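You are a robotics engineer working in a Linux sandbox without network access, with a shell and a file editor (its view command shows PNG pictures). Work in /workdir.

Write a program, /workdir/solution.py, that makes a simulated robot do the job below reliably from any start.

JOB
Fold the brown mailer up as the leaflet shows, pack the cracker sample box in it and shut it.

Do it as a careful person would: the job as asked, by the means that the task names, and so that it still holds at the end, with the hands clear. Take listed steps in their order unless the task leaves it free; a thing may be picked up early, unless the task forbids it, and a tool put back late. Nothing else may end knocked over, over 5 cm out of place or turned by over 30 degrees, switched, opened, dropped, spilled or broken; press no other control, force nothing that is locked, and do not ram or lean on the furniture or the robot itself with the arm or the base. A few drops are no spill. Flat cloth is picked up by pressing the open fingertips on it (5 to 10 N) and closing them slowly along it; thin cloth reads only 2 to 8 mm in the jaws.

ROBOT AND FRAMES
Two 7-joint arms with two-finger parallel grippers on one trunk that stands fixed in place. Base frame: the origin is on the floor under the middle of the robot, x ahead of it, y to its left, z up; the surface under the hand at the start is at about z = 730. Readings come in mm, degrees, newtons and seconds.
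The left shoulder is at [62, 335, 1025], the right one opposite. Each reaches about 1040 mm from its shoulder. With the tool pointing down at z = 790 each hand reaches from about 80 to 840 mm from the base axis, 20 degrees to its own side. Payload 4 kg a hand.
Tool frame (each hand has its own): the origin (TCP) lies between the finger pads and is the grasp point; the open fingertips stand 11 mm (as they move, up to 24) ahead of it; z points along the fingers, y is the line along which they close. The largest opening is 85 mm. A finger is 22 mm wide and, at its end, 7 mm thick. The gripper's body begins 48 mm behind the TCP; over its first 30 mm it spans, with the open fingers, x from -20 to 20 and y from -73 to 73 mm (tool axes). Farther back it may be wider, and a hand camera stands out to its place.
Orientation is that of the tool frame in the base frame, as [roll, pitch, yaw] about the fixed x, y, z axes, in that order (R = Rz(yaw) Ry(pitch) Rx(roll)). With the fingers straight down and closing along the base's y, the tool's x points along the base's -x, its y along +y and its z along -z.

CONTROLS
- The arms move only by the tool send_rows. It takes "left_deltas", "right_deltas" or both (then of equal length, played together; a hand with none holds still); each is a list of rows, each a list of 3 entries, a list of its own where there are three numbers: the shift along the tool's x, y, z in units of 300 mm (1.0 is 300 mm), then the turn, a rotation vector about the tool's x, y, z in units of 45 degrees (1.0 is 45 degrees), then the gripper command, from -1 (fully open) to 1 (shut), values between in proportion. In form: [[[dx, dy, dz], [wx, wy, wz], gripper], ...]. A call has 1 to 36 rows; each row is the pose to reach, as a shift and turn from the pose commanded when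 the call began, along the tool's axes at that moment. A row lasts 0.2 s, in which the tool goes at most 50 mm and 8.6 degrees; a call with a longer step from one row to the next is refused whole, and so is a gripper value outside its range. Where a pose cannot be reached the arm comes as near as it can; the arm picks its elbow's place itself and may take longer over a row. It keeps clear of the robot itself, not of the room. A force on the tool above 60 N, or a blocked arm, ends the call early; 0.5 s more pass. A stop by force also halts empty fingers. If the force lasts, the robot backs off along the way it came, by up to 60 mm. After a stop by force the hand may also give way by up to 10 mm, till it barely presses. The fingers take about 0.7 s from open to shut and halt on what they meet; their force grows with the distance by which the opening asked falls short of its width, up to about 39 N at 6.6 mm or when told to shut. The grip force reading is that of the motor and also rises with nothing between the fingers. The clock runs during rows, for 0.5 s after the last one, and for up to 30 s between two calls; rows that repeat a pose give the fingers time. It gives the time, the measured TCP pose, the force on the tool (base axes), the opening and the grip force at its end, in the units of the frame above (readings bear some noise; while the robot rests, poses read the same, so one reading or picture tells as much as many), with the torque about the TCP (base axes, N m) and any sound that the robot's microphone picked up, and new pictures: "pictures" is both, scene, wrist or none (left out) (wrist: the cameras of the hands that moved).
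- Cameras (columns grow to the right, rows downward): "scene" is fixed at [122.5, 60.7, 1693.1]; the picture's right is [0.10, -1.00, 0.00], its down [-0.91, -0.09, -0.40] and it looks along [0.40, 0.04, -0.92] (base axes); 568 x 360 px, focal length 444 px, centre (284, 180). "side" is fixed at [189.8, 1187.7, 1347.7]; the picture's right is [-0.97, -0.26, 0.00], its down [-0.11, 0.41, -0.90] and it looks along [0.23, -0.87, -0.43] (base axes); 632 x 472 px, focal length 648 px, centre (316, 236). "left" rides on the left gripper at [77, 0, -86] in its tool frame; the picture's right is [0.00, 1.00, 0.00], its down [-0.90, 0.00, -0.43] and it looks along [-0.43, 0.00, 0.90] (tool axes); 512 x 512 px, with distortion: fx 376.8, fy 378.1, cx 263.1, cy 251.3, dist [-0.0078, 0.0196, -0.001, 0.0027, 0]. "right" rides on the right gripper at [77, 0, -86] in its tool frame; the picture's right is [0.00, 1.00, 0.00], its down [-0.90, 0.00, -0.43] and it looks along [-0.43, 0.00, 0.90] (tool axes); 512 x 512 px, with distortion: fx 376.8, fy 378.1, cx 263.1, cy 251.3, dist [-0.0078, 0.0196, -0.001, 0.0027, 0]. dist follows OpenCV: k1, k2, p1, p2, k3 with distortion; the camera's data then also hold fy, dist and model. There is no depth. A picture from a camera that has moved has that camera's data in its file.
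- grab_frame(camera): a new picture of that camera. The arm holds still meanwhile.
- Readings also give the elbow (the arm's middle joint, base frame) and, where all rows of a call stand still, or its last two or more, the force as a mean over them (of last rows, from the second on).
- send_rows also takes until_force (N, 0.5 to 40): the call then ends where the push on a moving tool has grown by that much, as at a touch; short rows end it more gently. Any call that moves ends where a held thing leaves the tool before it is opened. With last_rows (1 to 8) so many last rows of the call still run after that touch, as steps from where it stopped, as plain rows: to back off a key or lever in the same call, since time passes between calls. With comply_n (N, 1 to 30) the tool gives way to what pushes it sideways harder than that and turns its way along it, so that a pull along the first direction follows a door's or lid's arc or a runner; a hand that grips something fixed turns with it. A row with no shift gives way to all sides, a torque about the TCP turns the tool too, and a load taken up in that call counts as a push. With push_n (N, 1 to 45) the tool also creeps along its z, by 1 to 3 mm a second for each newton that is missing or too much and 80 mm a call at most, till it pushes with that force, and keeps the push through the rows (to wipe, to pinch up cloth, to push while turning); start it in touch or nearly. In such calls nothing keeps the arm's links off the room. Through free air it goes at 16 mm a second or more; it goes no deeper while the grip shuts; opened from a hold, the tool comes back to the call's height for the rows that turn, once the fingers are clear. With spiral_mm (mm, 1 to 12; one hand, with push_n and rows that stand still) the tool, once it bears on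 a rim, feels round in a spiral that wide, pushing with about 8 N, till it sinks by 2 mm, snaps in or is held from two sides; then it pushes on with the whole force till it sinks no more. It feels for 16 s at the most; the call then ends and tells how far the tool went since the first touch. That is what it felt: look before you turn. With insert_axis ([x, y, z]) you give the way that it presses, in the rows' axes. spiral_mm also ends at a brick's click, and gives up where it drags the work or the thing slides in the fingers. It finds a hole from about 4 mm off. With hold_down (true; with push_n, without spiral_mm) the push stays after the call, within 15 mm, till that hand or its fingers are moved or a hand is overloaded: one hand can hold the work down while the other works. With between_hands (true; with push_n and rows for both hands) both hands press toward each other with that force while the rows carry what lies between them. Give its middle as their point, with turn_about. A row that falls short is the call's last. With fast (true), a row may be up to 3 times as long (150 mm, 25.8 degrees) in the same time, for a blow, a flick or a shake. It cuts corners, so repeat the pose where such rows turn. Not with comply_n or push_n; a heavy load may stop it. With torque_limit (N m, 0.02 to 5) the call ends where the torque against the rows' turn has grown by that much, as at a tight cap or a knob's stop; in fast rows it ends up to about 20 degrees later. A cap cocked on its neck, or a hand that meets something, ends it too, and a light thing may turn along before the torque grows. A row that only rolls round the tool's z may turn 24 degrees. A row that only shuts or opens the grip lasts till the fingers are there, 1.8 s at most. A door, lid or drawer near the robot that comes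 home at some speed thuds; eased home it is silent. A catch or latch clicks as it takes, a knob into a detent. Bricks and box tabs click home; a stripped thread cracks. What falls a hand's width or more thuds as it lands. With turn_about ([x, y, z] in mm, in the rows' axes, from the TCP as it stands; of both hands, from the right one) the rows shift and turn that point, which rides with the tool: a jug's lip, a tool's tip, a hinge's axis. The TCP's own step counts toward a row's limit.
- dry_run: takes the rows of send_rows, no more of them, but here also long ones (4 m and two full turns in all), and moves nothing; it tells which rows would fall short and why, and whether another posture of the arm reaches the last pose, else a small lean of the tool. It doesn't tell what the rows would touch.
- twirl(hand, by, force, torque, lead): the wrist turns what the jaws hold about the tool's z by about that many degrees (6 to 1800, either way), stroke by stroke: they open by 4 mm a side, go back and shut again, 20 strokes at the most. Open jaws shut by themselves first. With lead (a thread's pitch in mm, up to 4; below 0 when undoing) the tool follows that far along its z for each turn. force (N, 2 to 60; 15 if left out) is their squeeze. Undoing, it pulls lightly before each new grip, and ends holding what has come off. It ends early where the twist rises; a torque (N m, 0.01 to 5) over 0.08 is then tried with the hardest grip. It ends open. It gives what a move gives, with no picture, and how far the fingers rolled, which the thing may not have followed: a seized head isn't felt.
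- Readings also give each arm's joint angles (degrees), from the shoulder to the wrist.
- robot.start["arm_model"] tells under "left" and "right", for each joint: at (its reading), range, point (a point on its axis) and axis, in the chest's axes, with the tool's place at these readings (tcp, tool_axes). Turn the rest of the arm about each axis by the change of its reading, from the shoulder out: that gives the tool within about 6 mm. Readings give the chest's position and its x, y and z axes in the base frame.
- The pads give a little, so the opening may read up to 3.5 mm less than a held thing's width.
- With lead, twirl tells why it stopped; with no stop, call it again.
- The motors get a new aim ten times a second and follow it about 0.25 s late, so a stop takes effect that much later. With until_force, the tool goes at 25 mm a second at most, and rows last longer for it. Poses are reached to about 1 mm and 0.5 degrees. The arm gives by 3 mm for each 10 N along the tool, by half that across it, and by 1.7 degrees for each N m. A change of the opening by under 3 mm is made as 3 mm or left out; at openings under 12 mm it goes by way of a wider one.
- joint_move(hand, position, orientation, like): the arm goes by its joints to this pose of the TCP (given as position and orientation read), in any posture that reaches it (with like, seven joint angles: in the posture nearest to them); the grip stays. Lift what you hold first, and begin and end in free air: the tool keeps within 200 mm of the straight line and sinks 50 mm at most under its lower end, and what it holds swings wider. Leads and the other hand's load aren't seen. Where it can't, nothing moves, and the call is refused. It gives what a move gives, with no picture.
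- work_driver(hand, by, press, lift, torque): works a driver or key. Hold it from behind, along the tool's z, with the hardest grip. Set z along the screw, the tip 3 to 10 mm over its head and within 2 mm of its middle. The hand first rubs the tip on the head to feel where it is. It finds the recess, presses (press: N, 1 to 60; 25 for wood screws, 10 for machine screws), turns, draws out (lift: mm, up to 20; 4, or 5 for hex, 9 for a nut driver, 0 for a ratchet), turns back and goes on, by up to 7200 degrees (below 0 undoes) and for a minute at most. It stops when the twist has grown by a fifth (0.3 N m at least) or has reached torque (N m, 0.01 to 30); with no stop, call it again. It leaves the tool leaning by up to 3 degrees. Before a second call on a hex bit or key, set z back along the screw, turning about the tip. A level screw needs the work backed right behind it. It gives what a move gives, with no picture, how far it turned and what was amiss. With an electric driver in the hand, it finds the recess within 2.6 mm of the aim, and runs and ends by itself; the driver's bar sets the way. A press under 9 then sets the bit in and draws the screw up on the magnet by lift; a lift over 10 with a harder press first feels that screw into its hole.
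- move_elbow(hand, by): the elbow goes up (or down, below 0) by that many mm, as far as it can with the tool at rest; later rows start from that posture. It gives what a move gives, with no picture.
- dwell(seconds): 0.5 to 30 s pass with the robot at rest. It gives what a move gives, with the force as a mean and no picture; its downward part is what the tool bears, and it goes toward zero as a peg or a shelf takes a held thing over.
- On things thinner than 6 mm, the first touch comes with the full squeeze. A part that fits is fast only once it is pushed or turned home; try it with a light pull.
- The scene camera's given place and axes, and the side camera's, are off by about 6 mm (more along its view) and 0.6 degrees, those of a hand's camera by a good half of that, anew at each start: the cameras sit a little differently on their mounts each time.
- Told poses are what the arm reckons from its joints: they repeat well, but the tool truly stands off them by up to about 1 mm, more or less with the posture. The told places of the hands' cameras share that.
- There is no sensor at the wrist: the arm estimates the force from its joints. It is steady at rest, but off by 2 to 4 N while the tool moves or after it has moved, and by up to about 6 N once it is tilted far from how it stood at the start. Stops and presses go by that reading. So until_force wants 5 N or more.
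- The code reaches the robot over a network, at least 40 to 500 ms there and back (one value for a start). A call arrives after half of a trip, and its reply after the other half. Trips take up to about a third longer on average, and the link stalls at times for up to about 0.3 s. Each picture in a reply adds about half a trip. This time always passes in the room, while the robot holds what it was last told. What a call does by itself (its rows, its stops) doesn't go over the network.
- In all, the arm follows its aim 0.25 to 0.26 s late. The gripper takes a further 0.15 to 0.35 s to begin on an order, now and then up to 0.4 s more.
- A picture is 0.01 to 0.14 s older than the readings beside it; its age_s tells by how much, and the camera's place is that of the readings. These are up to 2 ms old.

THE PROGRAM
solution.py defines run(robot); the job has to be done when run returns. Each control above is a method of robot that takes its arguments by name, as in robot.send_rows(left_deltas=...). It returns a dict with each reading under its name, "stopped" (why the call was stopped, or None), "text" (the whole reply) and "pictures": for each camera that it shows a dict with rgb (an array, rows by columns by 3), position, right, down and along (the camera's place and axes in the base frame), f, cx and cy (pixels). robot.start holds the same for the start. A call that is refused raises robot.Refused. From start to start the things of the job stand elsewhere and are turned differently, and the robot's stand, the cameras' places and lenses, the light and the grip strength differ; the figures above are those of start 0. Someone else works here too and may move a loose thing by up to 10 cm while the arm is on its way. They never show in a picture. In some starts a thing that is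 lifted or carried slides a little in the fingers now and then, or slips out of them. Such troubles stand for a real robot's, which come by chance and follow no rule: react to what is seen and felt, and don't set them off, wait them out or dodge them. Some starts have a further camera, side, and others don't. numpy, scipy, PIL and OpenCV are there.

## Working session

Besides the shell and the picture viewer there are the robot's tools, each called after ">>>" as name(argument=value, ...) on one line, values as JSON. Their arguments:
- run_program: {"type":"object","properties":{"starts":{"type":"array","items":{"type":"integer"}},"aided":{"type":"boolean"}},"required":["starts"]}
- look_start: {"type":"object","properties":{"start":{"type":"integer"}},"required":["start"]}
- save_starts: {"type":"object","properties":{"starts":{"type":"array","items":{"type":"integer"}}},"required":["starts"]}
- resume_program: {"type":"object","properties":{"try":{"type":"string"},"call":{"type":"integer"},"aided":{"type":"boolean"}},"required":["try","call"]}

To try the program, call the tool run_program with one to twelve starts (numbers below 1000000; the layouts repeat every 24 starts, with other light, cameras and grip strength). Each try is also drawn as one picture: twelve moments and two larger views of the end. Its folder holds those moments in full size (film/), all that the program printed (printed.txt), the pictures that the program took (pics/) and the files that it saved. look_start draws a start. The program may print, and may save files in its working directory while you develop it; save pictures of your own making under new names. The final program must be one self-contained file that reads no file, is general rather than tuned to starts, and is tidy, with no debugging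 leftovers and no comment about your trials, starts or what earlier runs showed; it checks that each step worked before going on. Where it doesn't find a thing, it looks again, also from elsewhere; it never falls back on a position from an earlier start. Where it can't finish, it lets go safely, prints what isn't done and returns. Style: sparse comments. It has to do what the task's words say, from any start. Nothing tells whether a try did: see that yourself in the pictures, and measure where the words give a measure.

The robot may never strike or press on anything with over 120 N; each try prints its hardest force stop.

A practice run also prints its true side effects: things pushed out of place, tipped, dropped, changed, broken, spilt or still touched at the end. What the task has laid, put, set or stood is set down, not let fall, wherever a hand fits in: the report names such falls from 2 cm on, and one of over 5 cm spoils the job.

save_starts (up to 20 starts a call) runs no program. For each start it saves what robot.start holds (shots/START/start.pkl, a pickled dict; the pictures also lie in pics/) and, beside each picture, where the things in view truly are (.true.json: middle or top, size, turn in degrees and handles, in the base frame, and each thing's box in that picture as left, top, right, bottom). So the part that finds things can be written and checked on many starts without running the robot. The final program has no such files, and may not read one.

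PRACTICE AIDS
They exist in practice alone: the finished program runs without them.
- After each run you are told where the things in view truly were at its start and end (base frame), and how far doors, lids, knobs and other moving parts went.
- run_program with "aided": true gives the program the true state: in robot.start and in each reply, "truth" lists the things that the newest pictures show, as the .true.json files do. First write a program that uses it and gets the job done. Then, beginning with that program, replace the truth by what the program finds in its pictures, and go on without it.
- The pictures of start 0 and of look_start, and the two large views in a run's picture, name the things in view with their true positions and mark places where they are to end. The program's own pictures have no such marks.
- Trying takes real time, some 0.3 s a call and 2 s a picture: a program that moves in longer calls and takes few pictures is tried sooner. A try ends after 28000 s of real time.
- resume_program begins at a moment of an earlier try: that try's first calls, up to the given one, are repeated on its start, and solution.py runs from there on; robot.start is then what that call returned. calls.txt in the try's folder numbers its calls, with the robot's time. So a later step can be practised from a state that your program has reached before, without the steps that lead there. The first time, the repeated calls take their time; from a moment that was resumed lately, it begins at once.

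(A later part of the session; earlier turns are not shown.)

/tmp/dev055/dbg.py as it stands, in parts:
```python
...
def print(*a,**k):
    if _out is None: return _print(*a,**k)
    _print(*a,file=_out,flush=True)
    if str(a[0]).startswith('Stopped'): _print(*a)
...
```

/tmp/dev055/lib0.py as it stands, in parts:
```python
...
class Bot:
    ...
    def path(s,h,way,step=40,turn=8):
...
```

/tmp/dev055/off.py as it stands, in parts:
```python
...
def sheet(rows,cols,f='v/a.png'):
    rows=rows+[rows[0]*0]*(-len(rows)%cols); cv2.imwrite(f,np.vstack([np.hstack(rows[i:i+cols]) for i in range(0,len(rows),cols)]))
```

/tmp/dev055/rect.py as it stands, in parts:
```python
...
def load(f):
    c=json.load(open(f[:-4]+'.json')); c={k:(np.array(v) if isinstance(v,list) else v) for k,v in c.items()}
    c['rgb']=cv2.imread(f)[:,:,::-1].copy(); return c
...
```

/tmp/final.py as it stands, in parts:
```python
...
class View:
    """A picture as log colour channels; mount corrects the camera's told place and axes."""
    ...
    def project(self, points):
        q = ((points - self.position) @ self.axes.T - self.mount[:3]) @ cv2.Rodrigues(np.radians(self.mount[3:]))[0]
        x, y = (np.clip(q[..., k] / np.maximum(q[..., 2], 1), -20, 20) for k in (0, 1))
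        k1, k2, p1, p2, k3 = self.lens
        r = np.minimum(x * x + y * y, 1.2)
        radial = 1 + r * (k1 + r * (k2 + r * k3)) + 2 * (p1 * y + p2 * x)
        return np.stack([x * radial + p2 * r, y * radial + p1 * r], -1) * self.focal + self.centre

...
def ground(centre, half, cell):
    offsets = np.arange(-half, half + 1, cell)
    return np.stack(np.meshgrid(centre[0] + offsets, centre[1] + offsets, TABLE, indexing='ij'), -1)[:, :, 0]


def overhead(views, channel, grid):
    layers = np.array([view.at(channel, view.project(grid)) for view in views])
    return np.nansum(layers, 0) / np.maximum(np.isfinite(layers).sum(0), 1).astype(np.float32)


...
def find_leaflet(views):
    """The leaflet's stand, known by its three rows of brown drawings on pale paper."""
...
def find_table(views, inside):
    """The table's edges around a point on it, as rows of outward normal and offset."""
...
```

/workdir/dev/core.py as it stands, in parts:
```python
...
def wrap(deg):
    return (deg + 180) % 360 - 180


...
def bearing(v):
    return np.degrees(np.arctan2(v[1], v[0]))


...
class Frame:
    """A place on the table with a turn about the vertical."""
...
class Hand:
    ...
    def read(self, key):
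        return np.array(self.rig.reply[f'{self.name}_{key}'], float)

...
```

View /workdir/runs/060_start1079/film.png

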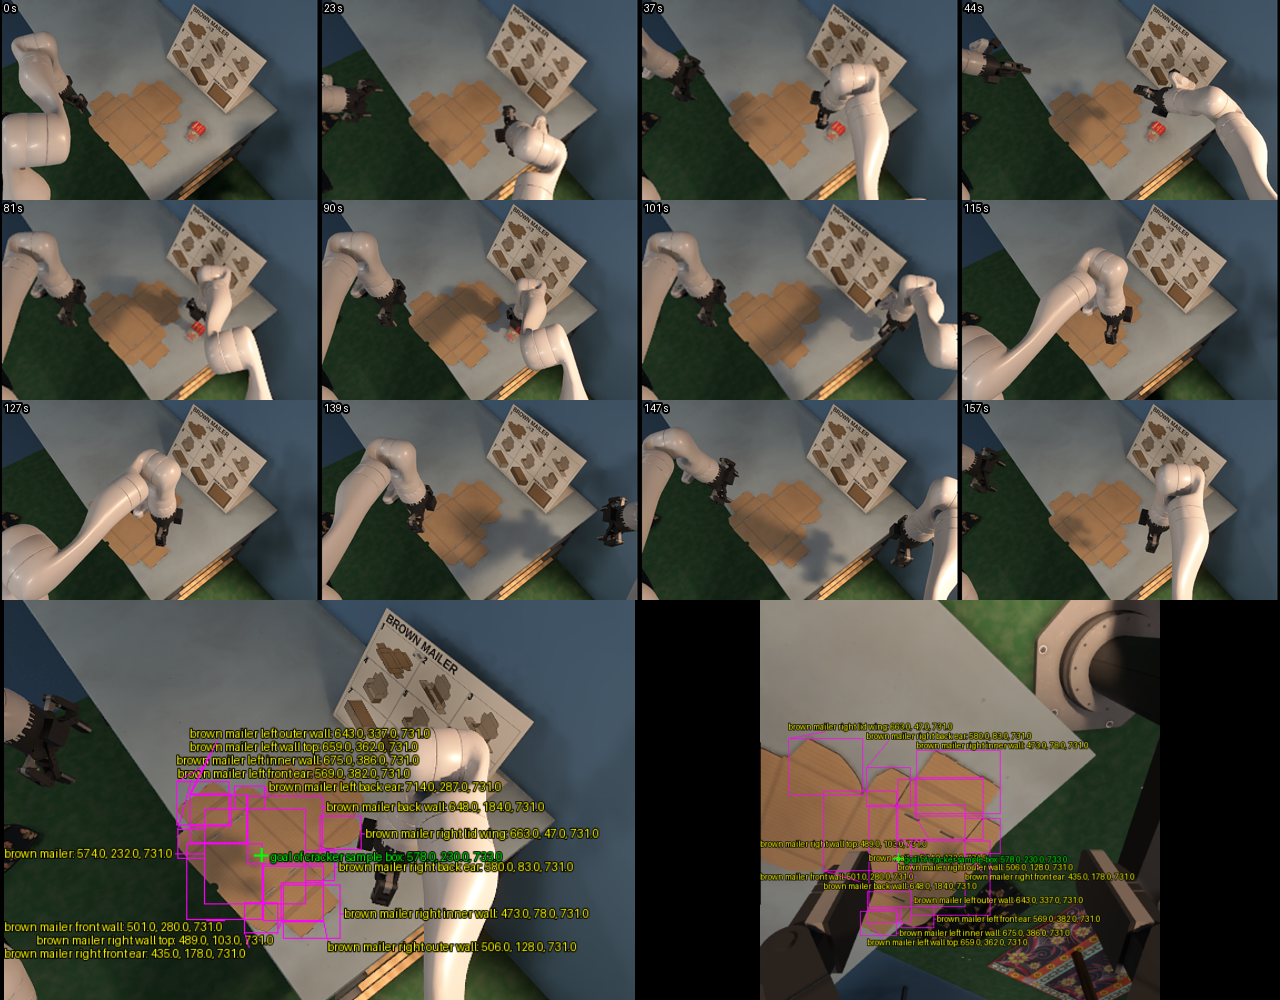

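View /workdir/runs/060_start952/film.png

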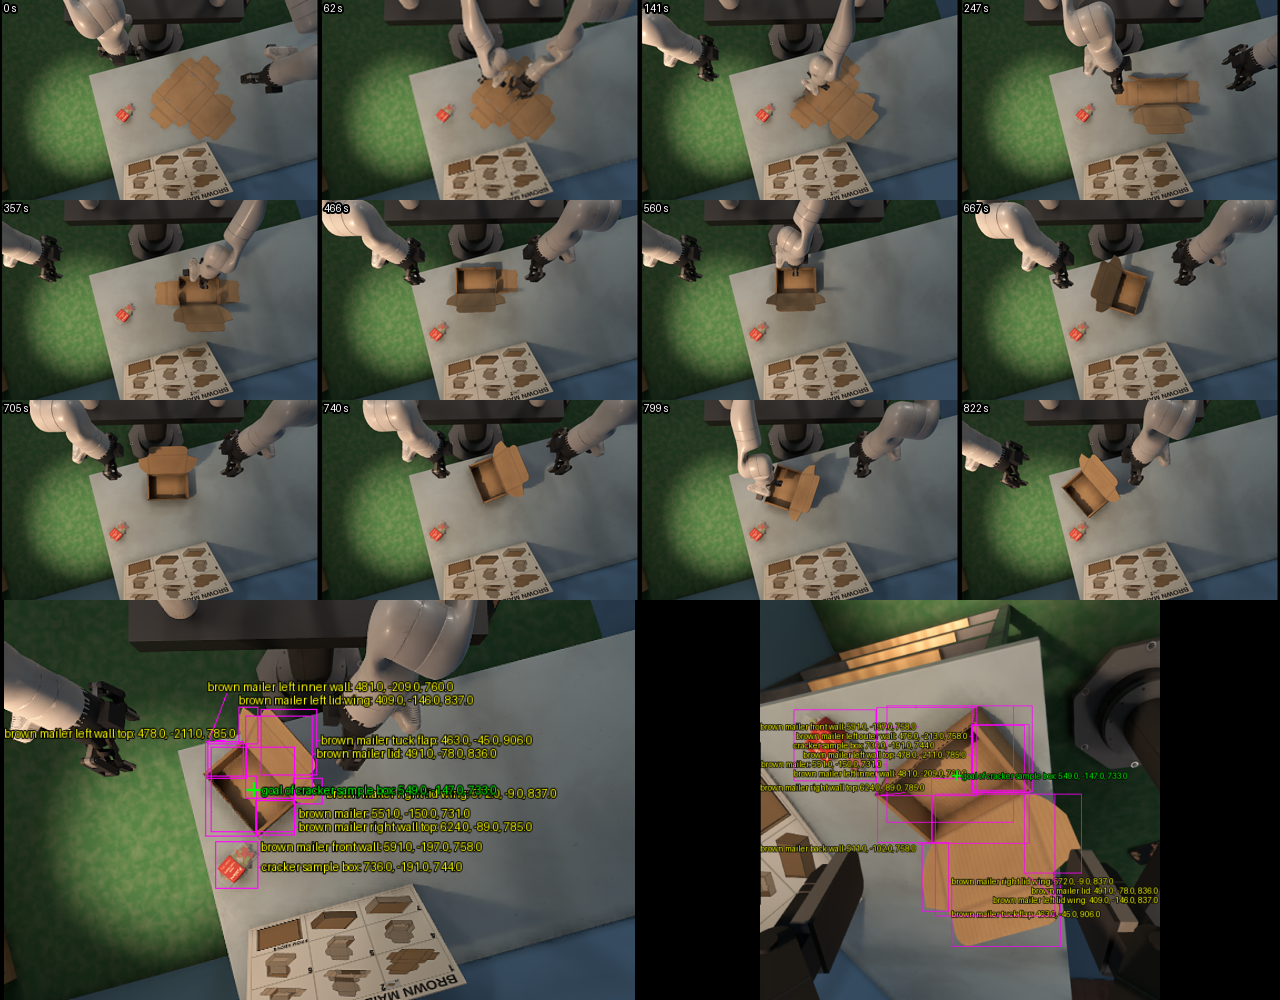

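```bash
cd /workdir; ls runs/060_start1079 runs/060_start1079/pics | head -100; cut -c1-260 runs/060_start1079/calls.txt | head -60
```

```text
runs/060_start1079:
calls.txt
film
film.png
pics
printed.txt
solution.py

runs/060_start1079/pics:
000_left.json
000_left.png
000_right.json
000_right.png
000_scene.json
000_scene.png
000_side.json
000_side.png
006_left.json
006_left.png
006_right.json
006_right.png
006_scene.json
006_scene.png
012_left.json
012_left.png
012_right.json
012_right.png
012_scene.json
012_scene.png
018_left.json
018_left.png
018_right.json
018_right.png
018_scene.json
018_scene.png
023_left.json
023_left.png
023_right.json
023_right.png
023_scene.json
023_scene.png
030_left.json
030_left.png
030_right.json
030_right.png
030_scene.json
030_scene.png
035_left.json
035_left.png
035_right.json
035_right.png
035_scene.json
035_scene.png
038_left.json
038_left.png
038_right.json
038_right.png
038_scene.json
038_scene.png
048_left.json
048_left.png
048_right.json
048_right.png
048_scene.json
048_scene.png
052_left.json
052_left.png
052_right.json
052_right.png
052_scene.json
052_scene.png
056_left.json
056_left.png
056_right.json
056_right.png
056_scene.json
056_scene.png
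060_left.json
060_left.png
060_right.json
060_right.png
060_scene.json
060_scene.png
064_left.json
064_left.png
064_right.json
064_right.png
064_scene.json
064_scene.png
068_left.json
068_left.png
068_right.json
068_right.png
068_scene.json
068_scene.png
072_left.json
072_left.png
072_right.json
072_right.png
072_scene.json
1 1.7 s dry_run
2 2.1 s dry_run
3 7.2 s send_rows
4 8.7 s send_rows
5 9.8 s send_rows
6 11.4 s dry_run
7 11.8 s dry_run
8 14.4 s send_rows
9 22.9 s joint_move
10 24.2 s send_rows
11 25.9 s dry_run
12 26.2 s dry_run
13 27.9 s send_rows
14 36.5 s joint_move
15 37.6 s send_rows
16 39.1 s dry_run
17 39.5 s dry_run
18 42.7 s send_rows
19 43.7 s send_rows
20 74.5 s dry_run
21 78.1 s send_rows
22 78.4 s dry_run
23 80.6 s send_rows
24 81.7 s send_rows
25 83.2 s send_rows
26 86.8 s send_rows
27 88.5 s send_rows
28 89.5 s send_rows
29 91.0 s send_rows
30 94.2 s send_rows
31 95.3 s send_rows
32 96.8 s send_rows
33 98.1 s send_rows
34 99.5 s send_rows
35 101.0 s send_rows
36 101.4 s dry_run
37 101.7 s dry_run
38 106.7 s send_rows
39 107.8 s send_rows
40 109.0 s dry_run
41 109.3 s dry_run
42 113.4 s send_rows
43 115.2 s send_rows
44 116.0 s dry_run
45 116.3 s dry_run
46 118.9 s send_rows
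47 120.7 s send_rows
48 121.6 s dry_run
49 121.9 s dry_run
50 124.9 s send_rows
51 126.7 s send_rows
52 127.6 s dry_run
53 127.9 s dry_run
54 129.8 s send_rows
55 130.8 s send_rows
56 131.7 s dry_run
57 132.0 s dry_run
58 134.0 s send_rows
59 135.0 s send_rows
60 135.9 s dry_run
```

```bash
cd /workdir && python3 - <<'E'
from PIL import Image
import json
d='runs/060_start1079/pics/'
names=['030_right','035_right','038_right','030_scene','035_scene','038_scene']
W=Image.new('RGB',(568*3,512+360))
for i,n in enumerate(names):
    im=Image.open(d+n+'.png'); W.paste(im,((i%3)*568,(i//3)*512))
    print(n, json.load(open(d+n+'.json')))
W.save('/tmp/a.png')
E
ls dev; ls runs/060_start952/pics | tail -30; tail -150 runs/060_start952/calls.txt | tr '\n' ';'
```

```text
030_right {'position': [692.6, -115.7, 910.4], 'right': [-0.5302, -0.8479, -0.0027], 'down': [-0.7639, 0.4762, 0.4354], 'along': [-0.3679, 0.233, -0.9002], 'f': 376.8, 'cx': 263.1, 'cy': 251.3, 'fy': 378.1, 'dist': [-0.0078, 0.0196, -0.001, 0.0027, 0], 'model': 'radial', 'age_s': 0.041}
035_right {'position': [692.8, -115.4, 841.0], 'right': [-0.5301, -0.8479, -0.0025], 'down': [-0.764, 0.4763, 0.4353], 'along': [-0.368, 0.2327, -0.9003], 'f': 376.8, 'cx': 263.1, 'cy': 251.3, 'fy': 378.1, 'dist': [-0.0078, 0.0196, -0.001, 0.0027, 0], 'model': 'radial', 'age_s': 0.034}
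038_right {'position': [676.1, -208.0, 852.4], 'right': [0.7978, -0.603, -0.0053], 'down': [-0.542, -0.7209, 0.4319], 'along': [-0.2642, -0.3416, -0.902], 'f': 376.8, 'cx': 263.1, 'cy': 251.3, 'fy': 378.1, 'dist': [-0.0078, 0.0196, -0.001, 0.0027, 0], 'model': 'radial', 'age_s': 0.036}
030_scene {'position': [95.4, -9.1, 1838.7], 'right': [0.2192, -0.9757, 0.0], 'down': [-0.8361, -0.1878, -0.5154], 'along': [0.5029, 0.113, -0.8569], 'f': 494.5, 'cx': 284.0, 'cy': 180.0, 'age_s': 0.069}
035_scene {'position': [95.4, -9.1, 1838.7], 'right': [0.2192, -0.9757, 0.0], 'down': [-0.8361, -0.1878, -0.5154], 'along': [0.5029, 0.113, -0.8569], 'f': 494.5, 'cx': 284.0, 'cy': 180.0, 'age_s': 0.061}
038_scene {'position': [95.4, -9.1, 1838.7], 'right': [0.2192, -0.9757, 0.0], 'down': [-0.8361, -0.1878, -0.5154], 'along': [0.5029, 0.113, -0.8569], 'f': 494.5, 'cx': 284.0, 'cy': 180.0, 'age_s': 0.097}
core.py
crop.py
dbg.py
e1.py
e10.py
e11.py
e12.py
e13.py
e14.py
e15.py
e16.py
e17.py
e18.py
e2.py
e3.py
e4.py
e5.py
e6.py
e7.py
e8.py
e9.py
ed.py
final.py
fit.py
hh.py
inj.py
job.py
layouts.pkl
lib0.py
map.py
mk.py
model.py
mont.py
names.py
off.py
plan.py
rect.py
s1.py
s2.py
sides.py
sight.py
skills.py
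st.sh
sum.sh
t1.py
t10.py
t11.py
t12.py
t13.py
t14.py
t15.py
t16.py
t17.py
t18.py
t19.py
t2.py
t20.py
t21.py
t22.py
t23.py
t24.py
t3.py
t4.py
t5.py
t6.py
t7.py
t8.py
t9.py
x.py
x1.py
y.py
460_left.json
460_left.png
460_right.json
460_right.png
460_scene.json
460_scene.png
467_left.json
467_left.png
467_right.json
467_right.png
467_scene.json
467_scene.png
494_left.json
494_left.png
494_right.json
494_right.png
494_scene.json
494_scene.png
498_left.json
498_left.png
498_right.json
498_right.png
498_scene.json
498_scene.png
505_left.json
505_left.png
505_right.json
505_right.png
505_scene.json
505_scene.png
326 637.0 s dry_run;327 637.3 s dry_run;328 637.5 s dry_run;329 638.6 s dry_run;330 639.9 s send_rows;331 640.1 s dry_run;332 643.2 s send_rows;333 644.1 s send_rows;334 645.4 s send_rows;335 648.5 s send_rows;336 650.1 s send_rows;337 651.0 s send_rows;338 657.2 s send_rows;339 659.4 s send_rows;340 660.8 s send_rows;341 661.0 s dry_run;342 661.2 s dry_run;343 665.6 s send_rows;344 666.5 s send_rows;345 667.8 s dry_run;346 669.6 s send_rows;347 669.9 s dry_run;348 670.0 s dry_run;349 670.3 s dry_run;350 670.5 s dry_run;351 671.7 s joint_move;352 671.9 s dry_run;353 672.2 s dry_run;354 672.4 s dry_run;355 672.6 s dry_run;356 673.7 s dry_run;357 675.1 s send_rows;358 675.3 s dry_run;359 679.8 s send_rows;360 680.7 s send_rows;361 682.0 s send_rows;362 685.0 s send_rows;363 686.6 s send_rows;364 687.6 s send_rows;365 693.6 s send_rows;366 695.8 s send_rows;367 697.1 s send_rows;368 697.3 s dry_run;369 697.5 s dry_run;370 703.1 s send_rows;371 704.4 s send_rows;372 705.4 s send_rows;373 706.5 s dry_run;374 708.0 s send_rows;375 708.2 s dry_run;376 708.5 s dry_run;377 708.7 s dry_run;378 708.9 s dry_run;379 710.0 s joint_move;380 710.3 s dry_run;381 710.5 s dry_run;382 710.7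 s dry_run;383 711.0 s dry_run;384 712.0 s dry_run;385 713.7 s send_rows;386 714.0 s dry_run;387 717.4 s send_rows;388 718.3 s send_rows;389 720.0 s send_rows;390 723.1 s send_rows;391 724.6 s send_rows;392 725.6 s send_rows;393 732.0 s send_rows;394 734.1 s send_rows;395 735.4 s send_rows;396 735.6 s dry_run;397 735.9 s dry_run;398 739.2 s send_rows;399 740.1 s send_rows;400 741.4 s dry_run;401 742.7 s send_rows;402 742.9 s dry_run;403 743.2 s dry_run;404 743.4 s dry_run;405 743.6 s dry_run;406 744.6 s joint_move;407 744.9 s dry_run;408 745.1 s dry_run;409 745.4 s dry_run;410 745.5 s dry_run;411 745.8 s dry_run;412 746.7 s send_rows;413 747.0 s dry_run;414 747.2 s dry_run;415 747.5 s dry_run;416 747.7 s dry_run;417 748.6 s joint_move;418 748.9 s dry_run;419 749.1 s dry_run;420 749.3 s dry_run;421 749.5 s dry_run;422 750.5 s dry_run;423 752.4 s send_rows;424 752.7 s dry_run;425 757.2 s send_rows;426 758.3 s send_rows;427 760.0 s send_rows;428 763.0 s send_rows;429 764.5 s send_rows;430 765.4 s send_rows;431 772.0 s send_rows;432 773.8 s send_rows;433 775.2 s send_rows;434 775.5 s dry_run;435 775.7 s dry_run;436 779.1 s send_rows;437 780.0 s send_rows;438 781.2 s dry_run;439 783.3 s send_rows;440 783.5 s dry_run;441 783.7 s dry_run;442 784.0 s dry_run;443 784.2 s dry_run;444 786.2 s joint_move;445 786.4 s dry_run;446 786.6 s dry_run;447 786.8 s dry_run;448 787.0 s dry_run;449 787.3 s dry_run;450 789.0 s send_rows;451 789.2 s dry_run;452 789.4 s dry_run;453 789.6 s dry_run;454 789.8 s dry_run;455 790.7 s joint_move;456 791.0 s dry_run;457 791.2 s dry_run;458 791.5 s dry_run;459 791.7 s dry_run;460 792.9 s dry_run;461 794.1 s send_rows;462 794.3 s dry_run;463 797.7 s send_rows;464 798.6 s send_rows;465 799.9 s send_rows;466 802.9 s send_rows;467 804.4 s send_rows;468 805.3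 s send_rows;469 812.0 s send_rows;470 813.6 s send_rows;471 815.2 s send_rows;472 815.4 s dry_run;473 815.7 s dry_run;474 820.6 s send_rows;475 821.5 s send_rows;
```

View /tmp/a.png

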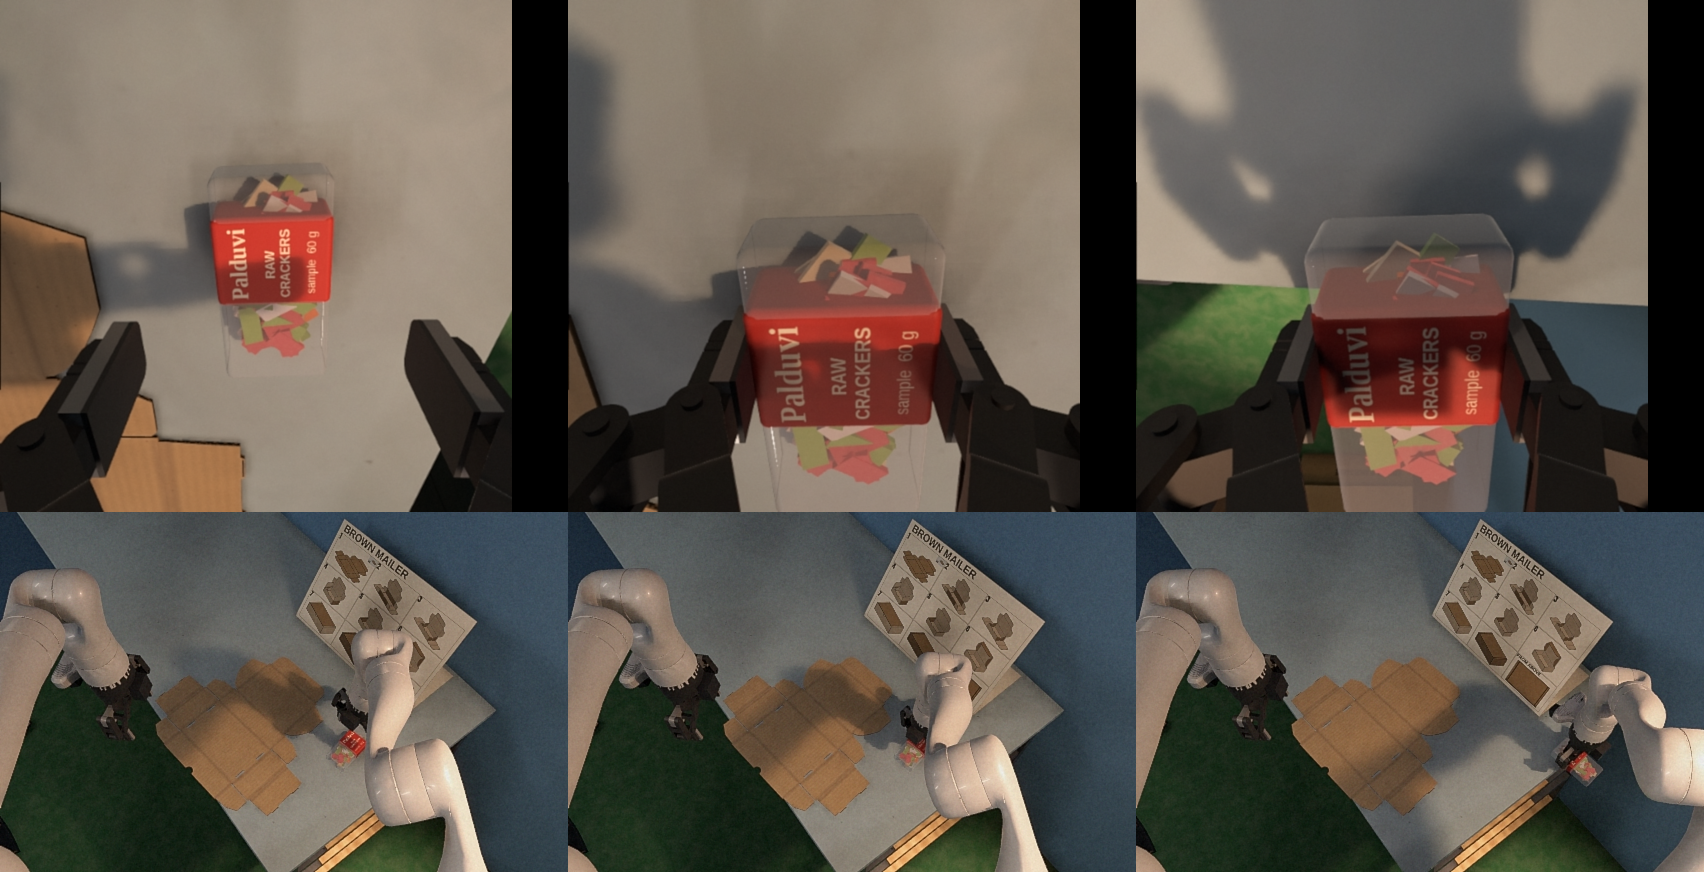

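```bash
cd /workdir && cat dev/mk.py dev/final.py dev/ed.py; cat dev/off.py | head -80; cat dev/dbg.py | head -150
```

```text
# mk.py [stop=N] [run step]: builds solution.py; with run and step, prints the call to resume from
import sys,pickle,base64,os
rest=[a for a in sys.argv[1:] if '=' not in a]; opts=dict(a.split('=') for a in sys.argv[1:] if '=' in a); saved=''
if rest:
    d='runs/'+rest[0]; s=pickle.load(open(d+'/state.pkl','rb'))[int(rest[1])]
    calls=[l.split() for l in open(d+'/calls.txt') if l.split()[0].isdigit()]
    print('resume',rest[0],min(calls,key=lambda l:abs(float(l[1])-s['t']))[:4]); saved=base64.b64encode(pickle.dumps(s)).decode()
open('solution.py','w').write(''.join(open(f'dev/{p}.py').read() for p in 'core dbg model sight fit skills plan job'.split())+f'\nSAVED={saved!r}\nSTOP={opts.get("stop",0)}\n'+(open(opts['add']).read() if 'add' in opts else ''))
compile(open('solution.py').read(),'solution.py','exec')
import re,sys
src=''.join(open(f'dev/{p}.py').read() for p in 'core model sight fit skills plan job'.split())
src=src.replace("        if not resumed(self):  #DEV\n            self.survey()\n","        self.survey()\n")
src=''.join(l for l in src.splitlines(True) if '#DEV' not in l)
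compile(src,'s','exec'); open(sys.argv[1] if len(sys.argv)>1 else 'solution.py','w').write(src)
def sub(f,a,b):
    f='dev/'+f+'.py'; s=open(f).read(); assert s.count(a)==1,(f,s.count(a),a); open(f,'w').write(s.replace(a,b))
def block(f,a,z,b):
    f='dev/'+f+'.py'; s=open(f).read(); i=s.index(a); j=s.index(z,i+1) if z else len(s); open(f,'w').write(s[:i]+b+s[j:])
import pickle,json,sys,time,glob,os
SAVED='';OFFLINE=1
exec(''.join(open(f'dev/{p}.py').read() for p in 'core dbg model sight fit skills plan job'.split()))
class Rb: pass
def robot_at(s):
    r=Rb(); r.start=pickle.load(open(f'shots/{s%24}/start.pkl','rb')); return r
def load_look(f):
    d=pickle.load(open(f,'rb'))
    for p in d['pictures'].values(): p['rgb']=cv2.imdecode(p['rgb'],1)
    return d
def views_of(d): return [View(n,d['pictures'][n],m) for n,m in d['mounts'].items()]
def true_mailer(d): return Mailer(d['guess']|{k:a for k,a in d.get('last',{}).items() if k in LONG}|true_values(d['truth']))
def overlay(d,V,Ms,size=330,half=None):
    out=[]
    for v in V:
        im=np.ascontiguousarray(d['pictures'][v.name]['rgb'][...,::-1]); P=v.project(Ms[0].rim()); c=(P.min(0)+P.max(0))/2; h=half or min(max(np.ptp(P,axis=0))/2+25,300); k=size/2/h
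        if h==300: c=np.array(im.shape[1::-1])/2
        im=cv2.warpAffine(im,np.array([[k,0,size/2-k*c[0]],[0,k,size/2-k*c[1]]]),(size,size),flags=cv2.INTER_CUBIC); im=np.uint8(255*(im/255)**.7)
        for M,col in zip(Ms[1:],((0,255,0),(255,0,255),(255,255,0))):
            for n in PANELS: cv2.polylines(im,[np.int32(np.clip((v.project(M.corners(n))-c)*k+size/2,-3000,3000)*16)],True,col,1,cv2.LINE_AA,4)
        out.append(im)
    return np.hstack(out)
def sheet(rows,cols,f='v/a.png'):
    rows=rows+[rows[0]*0]*(-len(rows)%cols); cv2.imwrite(f,np.vstack([np.hstack(rows[i:i+cols]) for i in range(0,len(rows),cols)]))


import pickle,base64,time as _t
np.set_printoptions(suppress=True,precision=1,linewidth=200)
_out=open('log.txt','w') if 'OFFLINE' not in globals() else None; _print=print
def print(*a,**k):
    if _out is None: return _print(*a,**k)
    _print(*a,file=_out,flush=True)
    if str(a[0]).startswith('Stopped'): _print(*a)
LONG={'front':'front wall','back':'back wall','lid':'lid','tuck':'tuck flap'}|{f'{s} {a}':f'{s} {b}' for s in('left','right') for a,b in(('front ear',)*2,('back ear',)*2,('outer','outer wall'),('top','wall top'),('inner','inner wall'),('wing','lid wing'))}
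def short(n): return ''.join(w[0] for w in n.split()) if ' ' in n else n[0].upper()
def things(r): return {x['name']:x for x in r.get('truth') or []}
def true_values(t):
    v={k:t['brown mailer '+n]['now'] for k,n in LONG.items() if 'brown mailer '+n in t}
    if 'brown mailer' in t:
        m=t['brown mailer']; v|=dict(x=m['centre'][0],y=m['centre'][1],yaw=m['yaw'])
        P=[t.get('brown mailer '+n,{}).get('pivot') for n in('left outer wall','right outer wall','front wall','back wall')]
        if all(P):
            P=np.array(P); c=(P.sum(0)+m['centre'])/5; v|=dict(x=c[0],y=c[1],yaw=m['yaw']+np.clip(wrap(bearing(P[1]-P[0])-m['yaw'])*.6+wrap(bearing(P[3]-P[2])-90-m['yaw'])*.25,-.5,.5))
    return v
LOG={};LOOKS=[];LAST={};STOP=globals().get('STOP',0)
def restore(rig):
    global SAVED,STOP
    if rig.reply['time']<1: SAVED=''
    elif STOP<=12-pickle.loads(base64.b64decode(SAVED))['left']: STOP=0
    if SAVED:
        for h,a in zip((rig.left,rig.right),pickle.loads(base64.b64decode(SAVED))['aims']): h.aim=Pose(*a)
def checkpoint(job):
    r=job.room; t=job.rig.reply['time']; print('CHECKPOINT',12-len(job.steps),t,[h.read('joint angles').astype(int) for h in job.hands])
    LOG[12-len(job.steps)]=dict(t=t,aims=[tuple(h.aim) for h in job.hands],mounts=job.mounts,mailer=job.mailer.values,room=(r.edges,r.leaflet.spot,r.crackers and r.crackers.spot),left=len(job.steps))
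    pickle.dump(LOG,open('state.pkl','wb'))
    if STOP and 12-len(job.steps)>=STOP: raise Failed('dev stop')
def resumed(job):
    if not SAVED: return False
    s=pickle.loads(base64.b64decode(SAVED)); job.mounts=s['mounts']; job.mailer=Mailer(s['mailer']); e,l,c=s['room']
    job.room=Room(job.hands,e,Frame(*l),None if c is None else Frame(*c)); job.steps=job.steps[-s['left']:]; return True
def trace(rig):
    for l in rig.reply['text'].split('\n'):
        if not l.startswith(('left_','right_','chest','time','truth','left joints','right joints','hardest press','stops so far')) and '.png' not in l: print('   >>',l[:200])
def show(job,hand):
    p,R,g,_=hand.pose; M=job.mailer.frame; t=things(job.rig.reply); v=true_values(t); ch={k:a for k,a in v.items() if k in LONG and abs(a-LAST.get(k,0))>=2}; LAST.update(ch)
    c=t.get('cracker sample box'); cs=c and (*c['centre'],c['yaw'],c['tilt']); moved=cs and np.abs(np.array(cs)-LAST.get('c',0)).max()>2
    if moved: LAST['c']=np.array(cs)
    print(f"  {job.rig.reply['time']:.0f}s",hand.name[0],*np.round(M.local(p+R[:,2]*tip_length(g))).astype(int),f"d{np.linalg.norm(hand.aim.p-p):.0f} g{g:.1f}/{hand.read('gripper_force'):.0f} F",*np.round(hand.read('contact_force')@M.R).astype(int),'|',' '.join(f"{short(k)}={a:.0f}" for k,a in ch.items()),
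          *(('|',*np.round(M.local([v['x'],v['y'],0])[:2]).astype(int),f"{wrap(v['yaw']-M.yaw):.0f}",f"tilt{t['brown mailer']['tilt']}"*(t['brown mailer']['tilt']>0)) if 'x' in v else ()),*(('cr',*map(int,cs)) if moved else ()))
def report(job,tag,M,share,**more):
    t=things(job.rig.reply); v=true_values(t)
    LOOKS.append(dict(tag=tag,t=job.rig.reply['time'],step=12-len(job.steps),truth=t,last=dict(LAST),found=M.values,mounts={k:m.copy() for k,m in job.mounts.items()},reply={k:x for k,x in job.rig.reply.items() if k not in('pictures','truth')},
        pictures={k:{**p,'rgb':cv2.imencode('.png',p['rgb'])[1]} for k,p in job.rig.reply['pictures'].items()},**more))
    pickle.dump(LOOKS[-1],open(f'look{len(LOOKS):02d}.pkl','wb')); LOOKS[-1]=0
    LAST.update({k:a for k,a in v.items() if k in LONG})
    if v:
        print(tag.upper(),f"{job.rig.reply['time']:.0f}s",M.frame.spot,f'{share:.2f}','err',*np.round([*M.frame.local([v['x'],v['y'],0])[:2],wrap(v['yaw']-M['yaw'])],1),' '.join(f"{short(k)}={v[k]:.0f}"+f'({M[k]:.0f})'*int(abs(v[k]-M[k])>3) for k in LONG if k in v and tag!='check' and (k in job.steps[0].least or abs(v[k]-M[k])>(3 if k in BROAD else 9))))
        if 'leaflet' in more and 'mailer leaflet' in t: l=t['mailer leaflet']; print('  leaflet err',job.room.leaflet.spot-[*l['centre'][:2],l['yaw']],more['leaflet'],'edges',[(round(bearing(e)),round(e[3])) for e in job.room.edges])
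    else: print(tag.upper(),f"{job.rig.reply['time']:.0f}s",M.frame.spot,f'{share:.2f}',' '.join(f"{short(k)}={M[k]:.0f}" for k in LONG if abs(M[k])>3))
def report_crackers(job,frame,score):
    c=things(job.rig.reply).get('cracker sample box'); print('  crackers',frame.spot,f'{score:.2f}','err',c and np.r_[Frame(*c['centre'][:2],c['yaw']).local(frame.o)[:2]-[15,0],wrap(frame.yaw-c['yaw'])],c and c['tilt'])
```

```bash
cd /workdir && cp solution.py dev/final_060.py; ls runs | wc -l; ls runs | awk -F_ '{print $1}' | uniq -c | tail -25 | tr '\n' ' '; grep -l "find_table" dev/*.py; nproc
```

```text
132
      1 036       1 037       1 038       1 039       1 040       1 041       1 042       1 043       1 044       3 045       1 046       2 047       2 048       3 049       1 050       2 051       8 052       8 053       9 054       8 055      10 056       1 057      10 058       7 059      10 060 dev/final_060.py
dev/fit.py
dev/job.py
dev/t4.py
dev/t6.py
2
```

```bash
cd /workdir && cat dev/t6.py | head -30; cat > dev/u1.py <<'E'
exec(open('dev/off.py').read())
def pics(run,k):
    out={}
    for f in sorted(glob.glob(f'runs/{run}/pics/{k}_*.png')):
        n=f.split('_')[-1][:-4]; p=json.load(open(f[:-4]+'.json')); p['rgb']=cv2.imread(f)[...,::-1].copy(); out[n]=p
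    return out
def keys(run): return sorted({os.path.basename(f).split('_')[0] for f in glob.glob(f'runs/{run}/pics/*.png')},key=int)
def wide_of(run,n=4): return [View(nm,p,np.zeros(6)) for k in keys(run)[:n] for nm,p in pics(run,k).items()]
E
cat > /tmp/t.py <<'E'
exec(open('dev/u1.py').read())
run='060_start1079'; print(keys(run))
V=wide_of(run,5); o=np.array([574,232,730.])
E=find_table(V,o); print([(round(bearing(e)),round(e[3])) for e in E]); L,s=find_leaflet(V); print(L.spot,s, E[:,3]-E[:,:3]@L.o)
g=ground(o,85*8,8); P=overhead(V,'plain',g)
im=np.uint8(np.clip((P+2)/3*255,0,255))[::-1,::-1]
im=cv2.cvtColor(cv2.resize(im,None,fx=5,fy=5,interpolation=cv2.INTER_NEAREST),cv2.COLOR_GRAY2BGR)
for e in E:
    d=(g@e[:3]-e[3])[::-1,::-1]; m=cv2.resize(np.float32(d),None,fx=5,fy=5); im[np.abs(m)<1]=(0,0,255)
cv2.imwrite('/tmp/a.png',im)
E
python3 /tmp/t.py; grep -h "leaflet err" runs/05[2-9]*/log.txt | wc -l; for d in runs/05[2-9]*; do s=${d##*start}; echo "$((s%24)) $d $(grep -h 'leaflet err' $d/log.txt | sed 's/.*edges//')"; done | sort -n
```

```text
import pickle,json,sys,time,glob,os
exec(''.join(open(f'dev/{p}.py').read() for p in ('core','model','sight','fit')))
np.set_printoptions(precision=0,suppress=True); out={}
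for s in range(24):
    d=pickle.load(open(f'shots/{s}/start.pkl','rb')); T={x['name']:x for f in glob.glob(f'shots/{s}/pics/*.true.json') for x in json.load(open(f))['things']}
    V=[View(k,p,np.zeros(6)) for k,p in d['pictures'].items()]; m=T['brown mailer']; c=T['cracker sample box']
    F,sc=find_leaflet(V); E,h=find_table(V,np.array([*m['centre'][:2],TABLE])); C,cs=find_crackers(V,(500,0),600)
    print(s,F.spot,round(sc,2),[(round(wrap(bearing(e)-F.yaw)),round(e[3]-e[:3]@F.o)) for e in E],round(h),'crackers',C.o[:2]-c['centre'][:2],wrap(C.yaw-c['yaw']),round(cs,2))
    out[s]=(F.spot,E,[*m['centre'][:2],m['yaw']],[*c['centre'][:2],c['yaw']])
pickle.dump(out,open('dev/layouts.pkl','wb'))
['000', '006', '012', '018', '023', '030', '035', '038', '048', '052', '056', '060', '064', '068', '072', '076', '080', '084', '088']
[(140, -195)]
[ 949.5  -78.5 -129. ] 0.3242452144622803 [583.2]
18
0 runs/052_start0 
0 runs/053_start0 
0 runs/056_start432 
0 runs/058_start624 
1 runs/052_start1 
1 runs/053_start1 
1 runs/056_start457 
1 runs/059_start457 
2 runs/054_start26 
3 runs/052_start3 
3 runs/055_start339 
3 runs/058_start651 
3 runs/059_start651 
4 runs/052_start4 
4 runs/053_start4 
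4 runs/056_start484 
4 runs/059_start484 
5 runs/052_start5  [(123, -197), (-147, -87)]
5 runs/053_start5  [(123, -197), (-147, -87)]
5 runs/056_start509  [(124, -204), (-146, -72)]
5 runs/059_start509  [(124, -204), (-146, -72)]
6 runs/052_start6 
6 runs/056_start366 
6 runs/057_start366 
6 runs/058_start606 
7 runs/052_start7  [(125, -181), (-145, -88)]
7 runs/056_start391  [(125, -182), (-145, -86)]
7 runs/059_start391  [(125, -182), (-145, -86)]
8 runs/054_start56  [(120, -207), (-150, -75)]
9 runs/052_start9  [(122, -191), (-148, -144)]
9 runs/056_start417  [(122, -183), (-148, -137)]
10 runs/053_start10 
10 runs/056_start538 
10 runs/058_start778 
10 runs/059_start538 
11 runs/054_start83 
11 runs/055_start83 
11 runs/058_start827 
12 runs/053_start12 
12 runs/054_start36 
13 runs/054_start109  [(120, -176), (-150, -119)]
13 runs/055_start109  [(120, -176), (-150, -119)]
14 runs/053_start14 
14 runs/056_start566 
15 runs/054_start135  [(138, -214), (-132, -67)]
15 runs/055_start135  [(138, -214), (-132, -67)]
15 runs/058_start807  [(139, -223), (-131, -53)]
16 runs/054_start160 
17 runs/054_start185 
18 runs/054_start210  [(139, -190), (-131, -91)]
19 runs/055_start235 
19 runs/058_start691 
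20 runs/055_start260  [(121, -221), (-149, -115)]
20 runs/058_start764  [(121, -220), (-149, -107)]
21 runs/055_start285 
21 runs/058_start741 
22 runs/055_start310 
22 runs/058_start718 
22 runs/059_start718 
23 runs/053_start23 
23 runs/056_start599 
```

View /tmp/a.png

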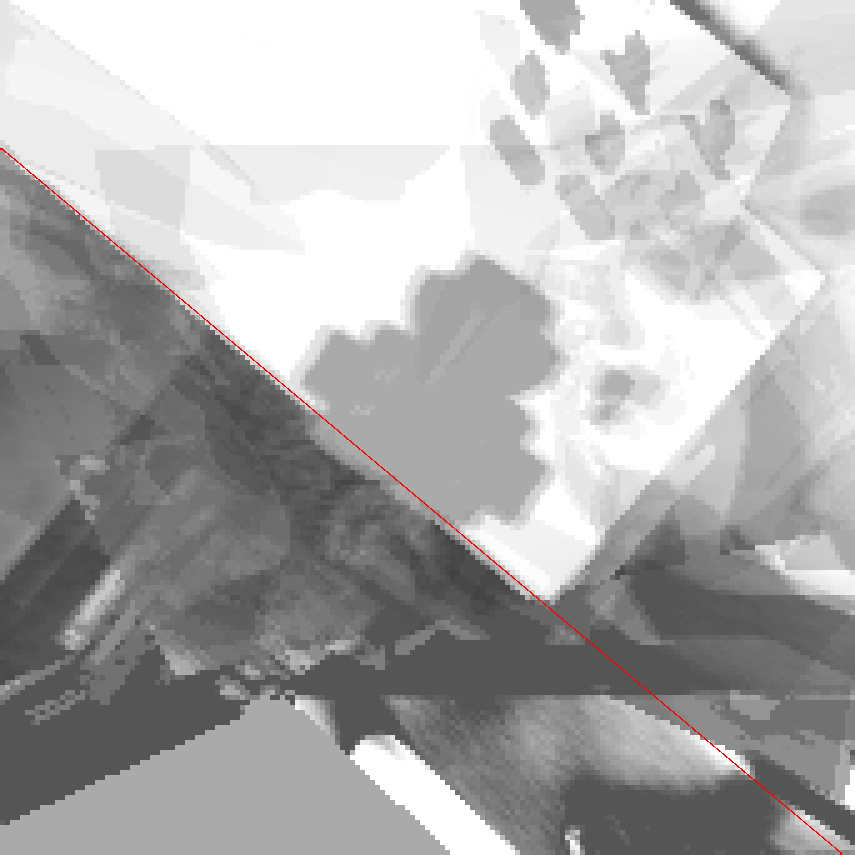

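```bash
cd /workdir && cat >> dev/u1.py <<'E'
LAY=pickle.load(open('dev/layouts.pkl','rb'))
def all_runs(pat='runs/0[5-9][0-9]_*'):
    seen={}
    for d in sorted(glob.glob(pat)):
        r=os.path.basename(d)
        if int(r[:3])>=52 and len(keys(r))>=4: seen[int(r.split('start')[1])]=r
    return sorted(seen.items(),key=lambda x:(x[0]%24,x[0]))
E
cat > /tmp/t.py <<'E'
exec(open('dev/u1.py').read())
import warnings; warnings.simplefilter('ignore')
ims={}
R=all_runs(); print(len(R))
for s,run in R:
    o=np.array([*LAY[s%24][2][:2],730.]); V=wide_of(run,4); E=find_table(V,o); L=Frame(*LAY[s%24][0])
    print(s%24,run,[(round(wrap(bearing(e)-L.yaw)),round(bearing(e)),round(e[3]-e[:3]@o),round(e[3]-e[:3]@L.o)) for e in E])
    g=ground((650,0),700,5); P=[p for k in keys(run)[:4] for p in pics(run,k).values()]
    A=np.array([cv2.remap(np.float32(p['rgb']),np.float32(v.project(g)),None,cv2.INTER_LINEAR,borderValue=(np.nan,)*3) for v,p in zip(V,P)])
    im=np.uint8(np.nan_to_num(np.nanmedian(A,0)))
    for e in E: im[np.abs(g@e[:3]-e[3])<2.5]=(255,0,0)
    im=np.ascontiguousarray(im[::-1,::-1,::-1]); cv2.putText(im,str(s),(5,20),0,.6,(0,255,255),2); ims[s%24]=im
sheet(list(ims.values()),6,'/tmp/a.png')
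E
python3 /tmp/t.py
```

```text
56
0 053_start0 [(-90, 166, 176, 558), (0, -104, 376, 265)]
0 056_start432 [(-179, 77, 208, 326), (-89, 167, 168, 548), (1, -103, 392, 274), (91, -13, 384, 4)]
0 058_start624 [(-180, 76, 240, 351), (-90, 166, 176, 558), (0, -104, 376, 265)]
1 053_start1 [(-86, 142, 200, 588), (4, -128, 376, 449)]
1 059_start457 [(-85, 143, 200, 589), (5, -127, 384, 450)]
2 054_start26 [(-86, -165, 160, 590), (4, -75, 304, 292)]
2 060_start842 [(-87, -166, 160, 590), (3, -76, 312, 307)]
3 052_start3 [(-92, 145, 176, 570), (-2, -125, 392, 270)]
3 055_start339 [(-91, 146, 176, 567), (-1, -124, 400, 271)]
3 059_start651 [(-91, 146, 176, 567), (-1, -124, 384, 255)]
4 053_start4 [(-86, 144, 208, 561), (4, -126, 440, 435)]
4 059_start484 [(-86, 144, 216, 569), (4, -126, 432, 427)]
5 053_start5 [(-82, 124, 200, 534), (8, -146, 360, 232)]
5 059_start509 [(-82, 124, 216, 550), (8, -146, 376, 248)]
6 052_start6 [(-90, 176, 104, 580), (0, -94, 408, 360)]
6 057_start366 [(-90, 176, 104, 580), (0, -94, 416, 368)]
6 058_start606 [(-89, 177, 96, 571), (1, -93, 424, 367)]
7 052_start7 [(-86, 125, 152, 577), (4, -145, 400, 292)]
7 059_start391 [(-86, 125, 152, 577), (4, -145, 400, 292)]
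8 054_start56 [(-91, 120, 120, 580), (-1, -150, 360, 357)]
8 060_start872 [(-90, 121, 112, 572), (0, -149, 368, 357)]
9 052_start9 [(-85, 123, 264, 575), (5, -147, 320, 252)]
9 056_start417 [(-85, 123, 264, 575), (5, -147, 320, 252)]
9 060_start1017 [(-177, 31, 240, 297), (-87, 121, 264, 577), (3, -149, 320, 263)]
10 053_start10 [(-89, 147, 88, 580), (1, -123, 344, 293)]
10 059_start538 [(-88, 148, 96, 587), (2, -122, 336, 276)]
10 058_start778 [(-89, 147, 96, 588), (1, -123, 344, 293)]
11 055_start83 [(-93, 140, 160, 578), (-3, -130, 400, 393)]
11 058_start827 [(-92, 141, 168, 586), (-2, -129, 416, 401)]
12 053_start12 [(-87, 143, 120, 596), (3, -127, 432, 372)]
12 054_start36 [(-88, 142, 128, 605), (2, -128, 432, 380)]
12 060_start900 [(-88, 142, 120, 597), (2, -128, 424, 372)]
13 055_start109 [(-93, 120, 224, 591), (-3, -150, 368, 242)]
13 060_start925 [(-92, 121, 224, 589), (-2, -149, 368, 236)]
14 053_start14 [(-98, 141, 128, 576), (-8, -129, 432, 327)]
14 056_start566 [(-98, 141, 120, 568), (-8, -129, 424, 319)]
14 060_start1046 [(-98, 141, 128, 576), (-8, -129, 416, 311)]
15 055_start135 [(-84, 138, 128, 521), (6, -132, 360, 343)]
15 058_start807 [(-83, 139, 136, 528), (7, -131, 360, 336)]
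16 054_start160 [(92, 15, 488, 124), (-88, -165, 208, 572), (2, -75, 440, 253)]
16 060_start952 [(-90, -167, 216, 587), (0, -77, 448, 274)]
17 054_start185 [(-87, 173, 144, 584), (3, -97, 336, 423)]
17 060_start977 [(-87, 173, 144, 584), (3, -97, 344, 431)]
18 054_start210 [(-92, 140, 184, 590), (-2, -130, 344, 234)]
18 060_start1002 [(-93, 139, 192, 600), (-3, -131, 344, 241)]
19 055_start235 [(-83, 142, 120, 547), (7, -128, 400, 291)]
19 058_start691 [(-84, 141, 112, 541), (6, -129, 408, 307)]
20 055_start260 [(-89, 121, 248, 572), (1, -149, 344, 337)]
20 058_start764 [(-90, 120, 248, 573), (0, -150, 352, 351)]
21 055_start285 [(-92, 141, 136, 607), (-2, -129, 424, 262)]
21 058_start741 [(-93, 140, 128, 602), (-3, -130, 416, 262)]
22 055_start310 [(-88, 142, 160, 567), (2, -128, 352, 346)]
22 059_start718 [(-89, 141, 168, 576), (1, -129, 352, 353)]
23 053_start23 [(-94, 139, 112, 598)]
23 056_start599 [(-95, 138, 104, 590), (-5, -132, 328, 337)]
23 060_start1079 [(-94, 139, 104, 590)]
```

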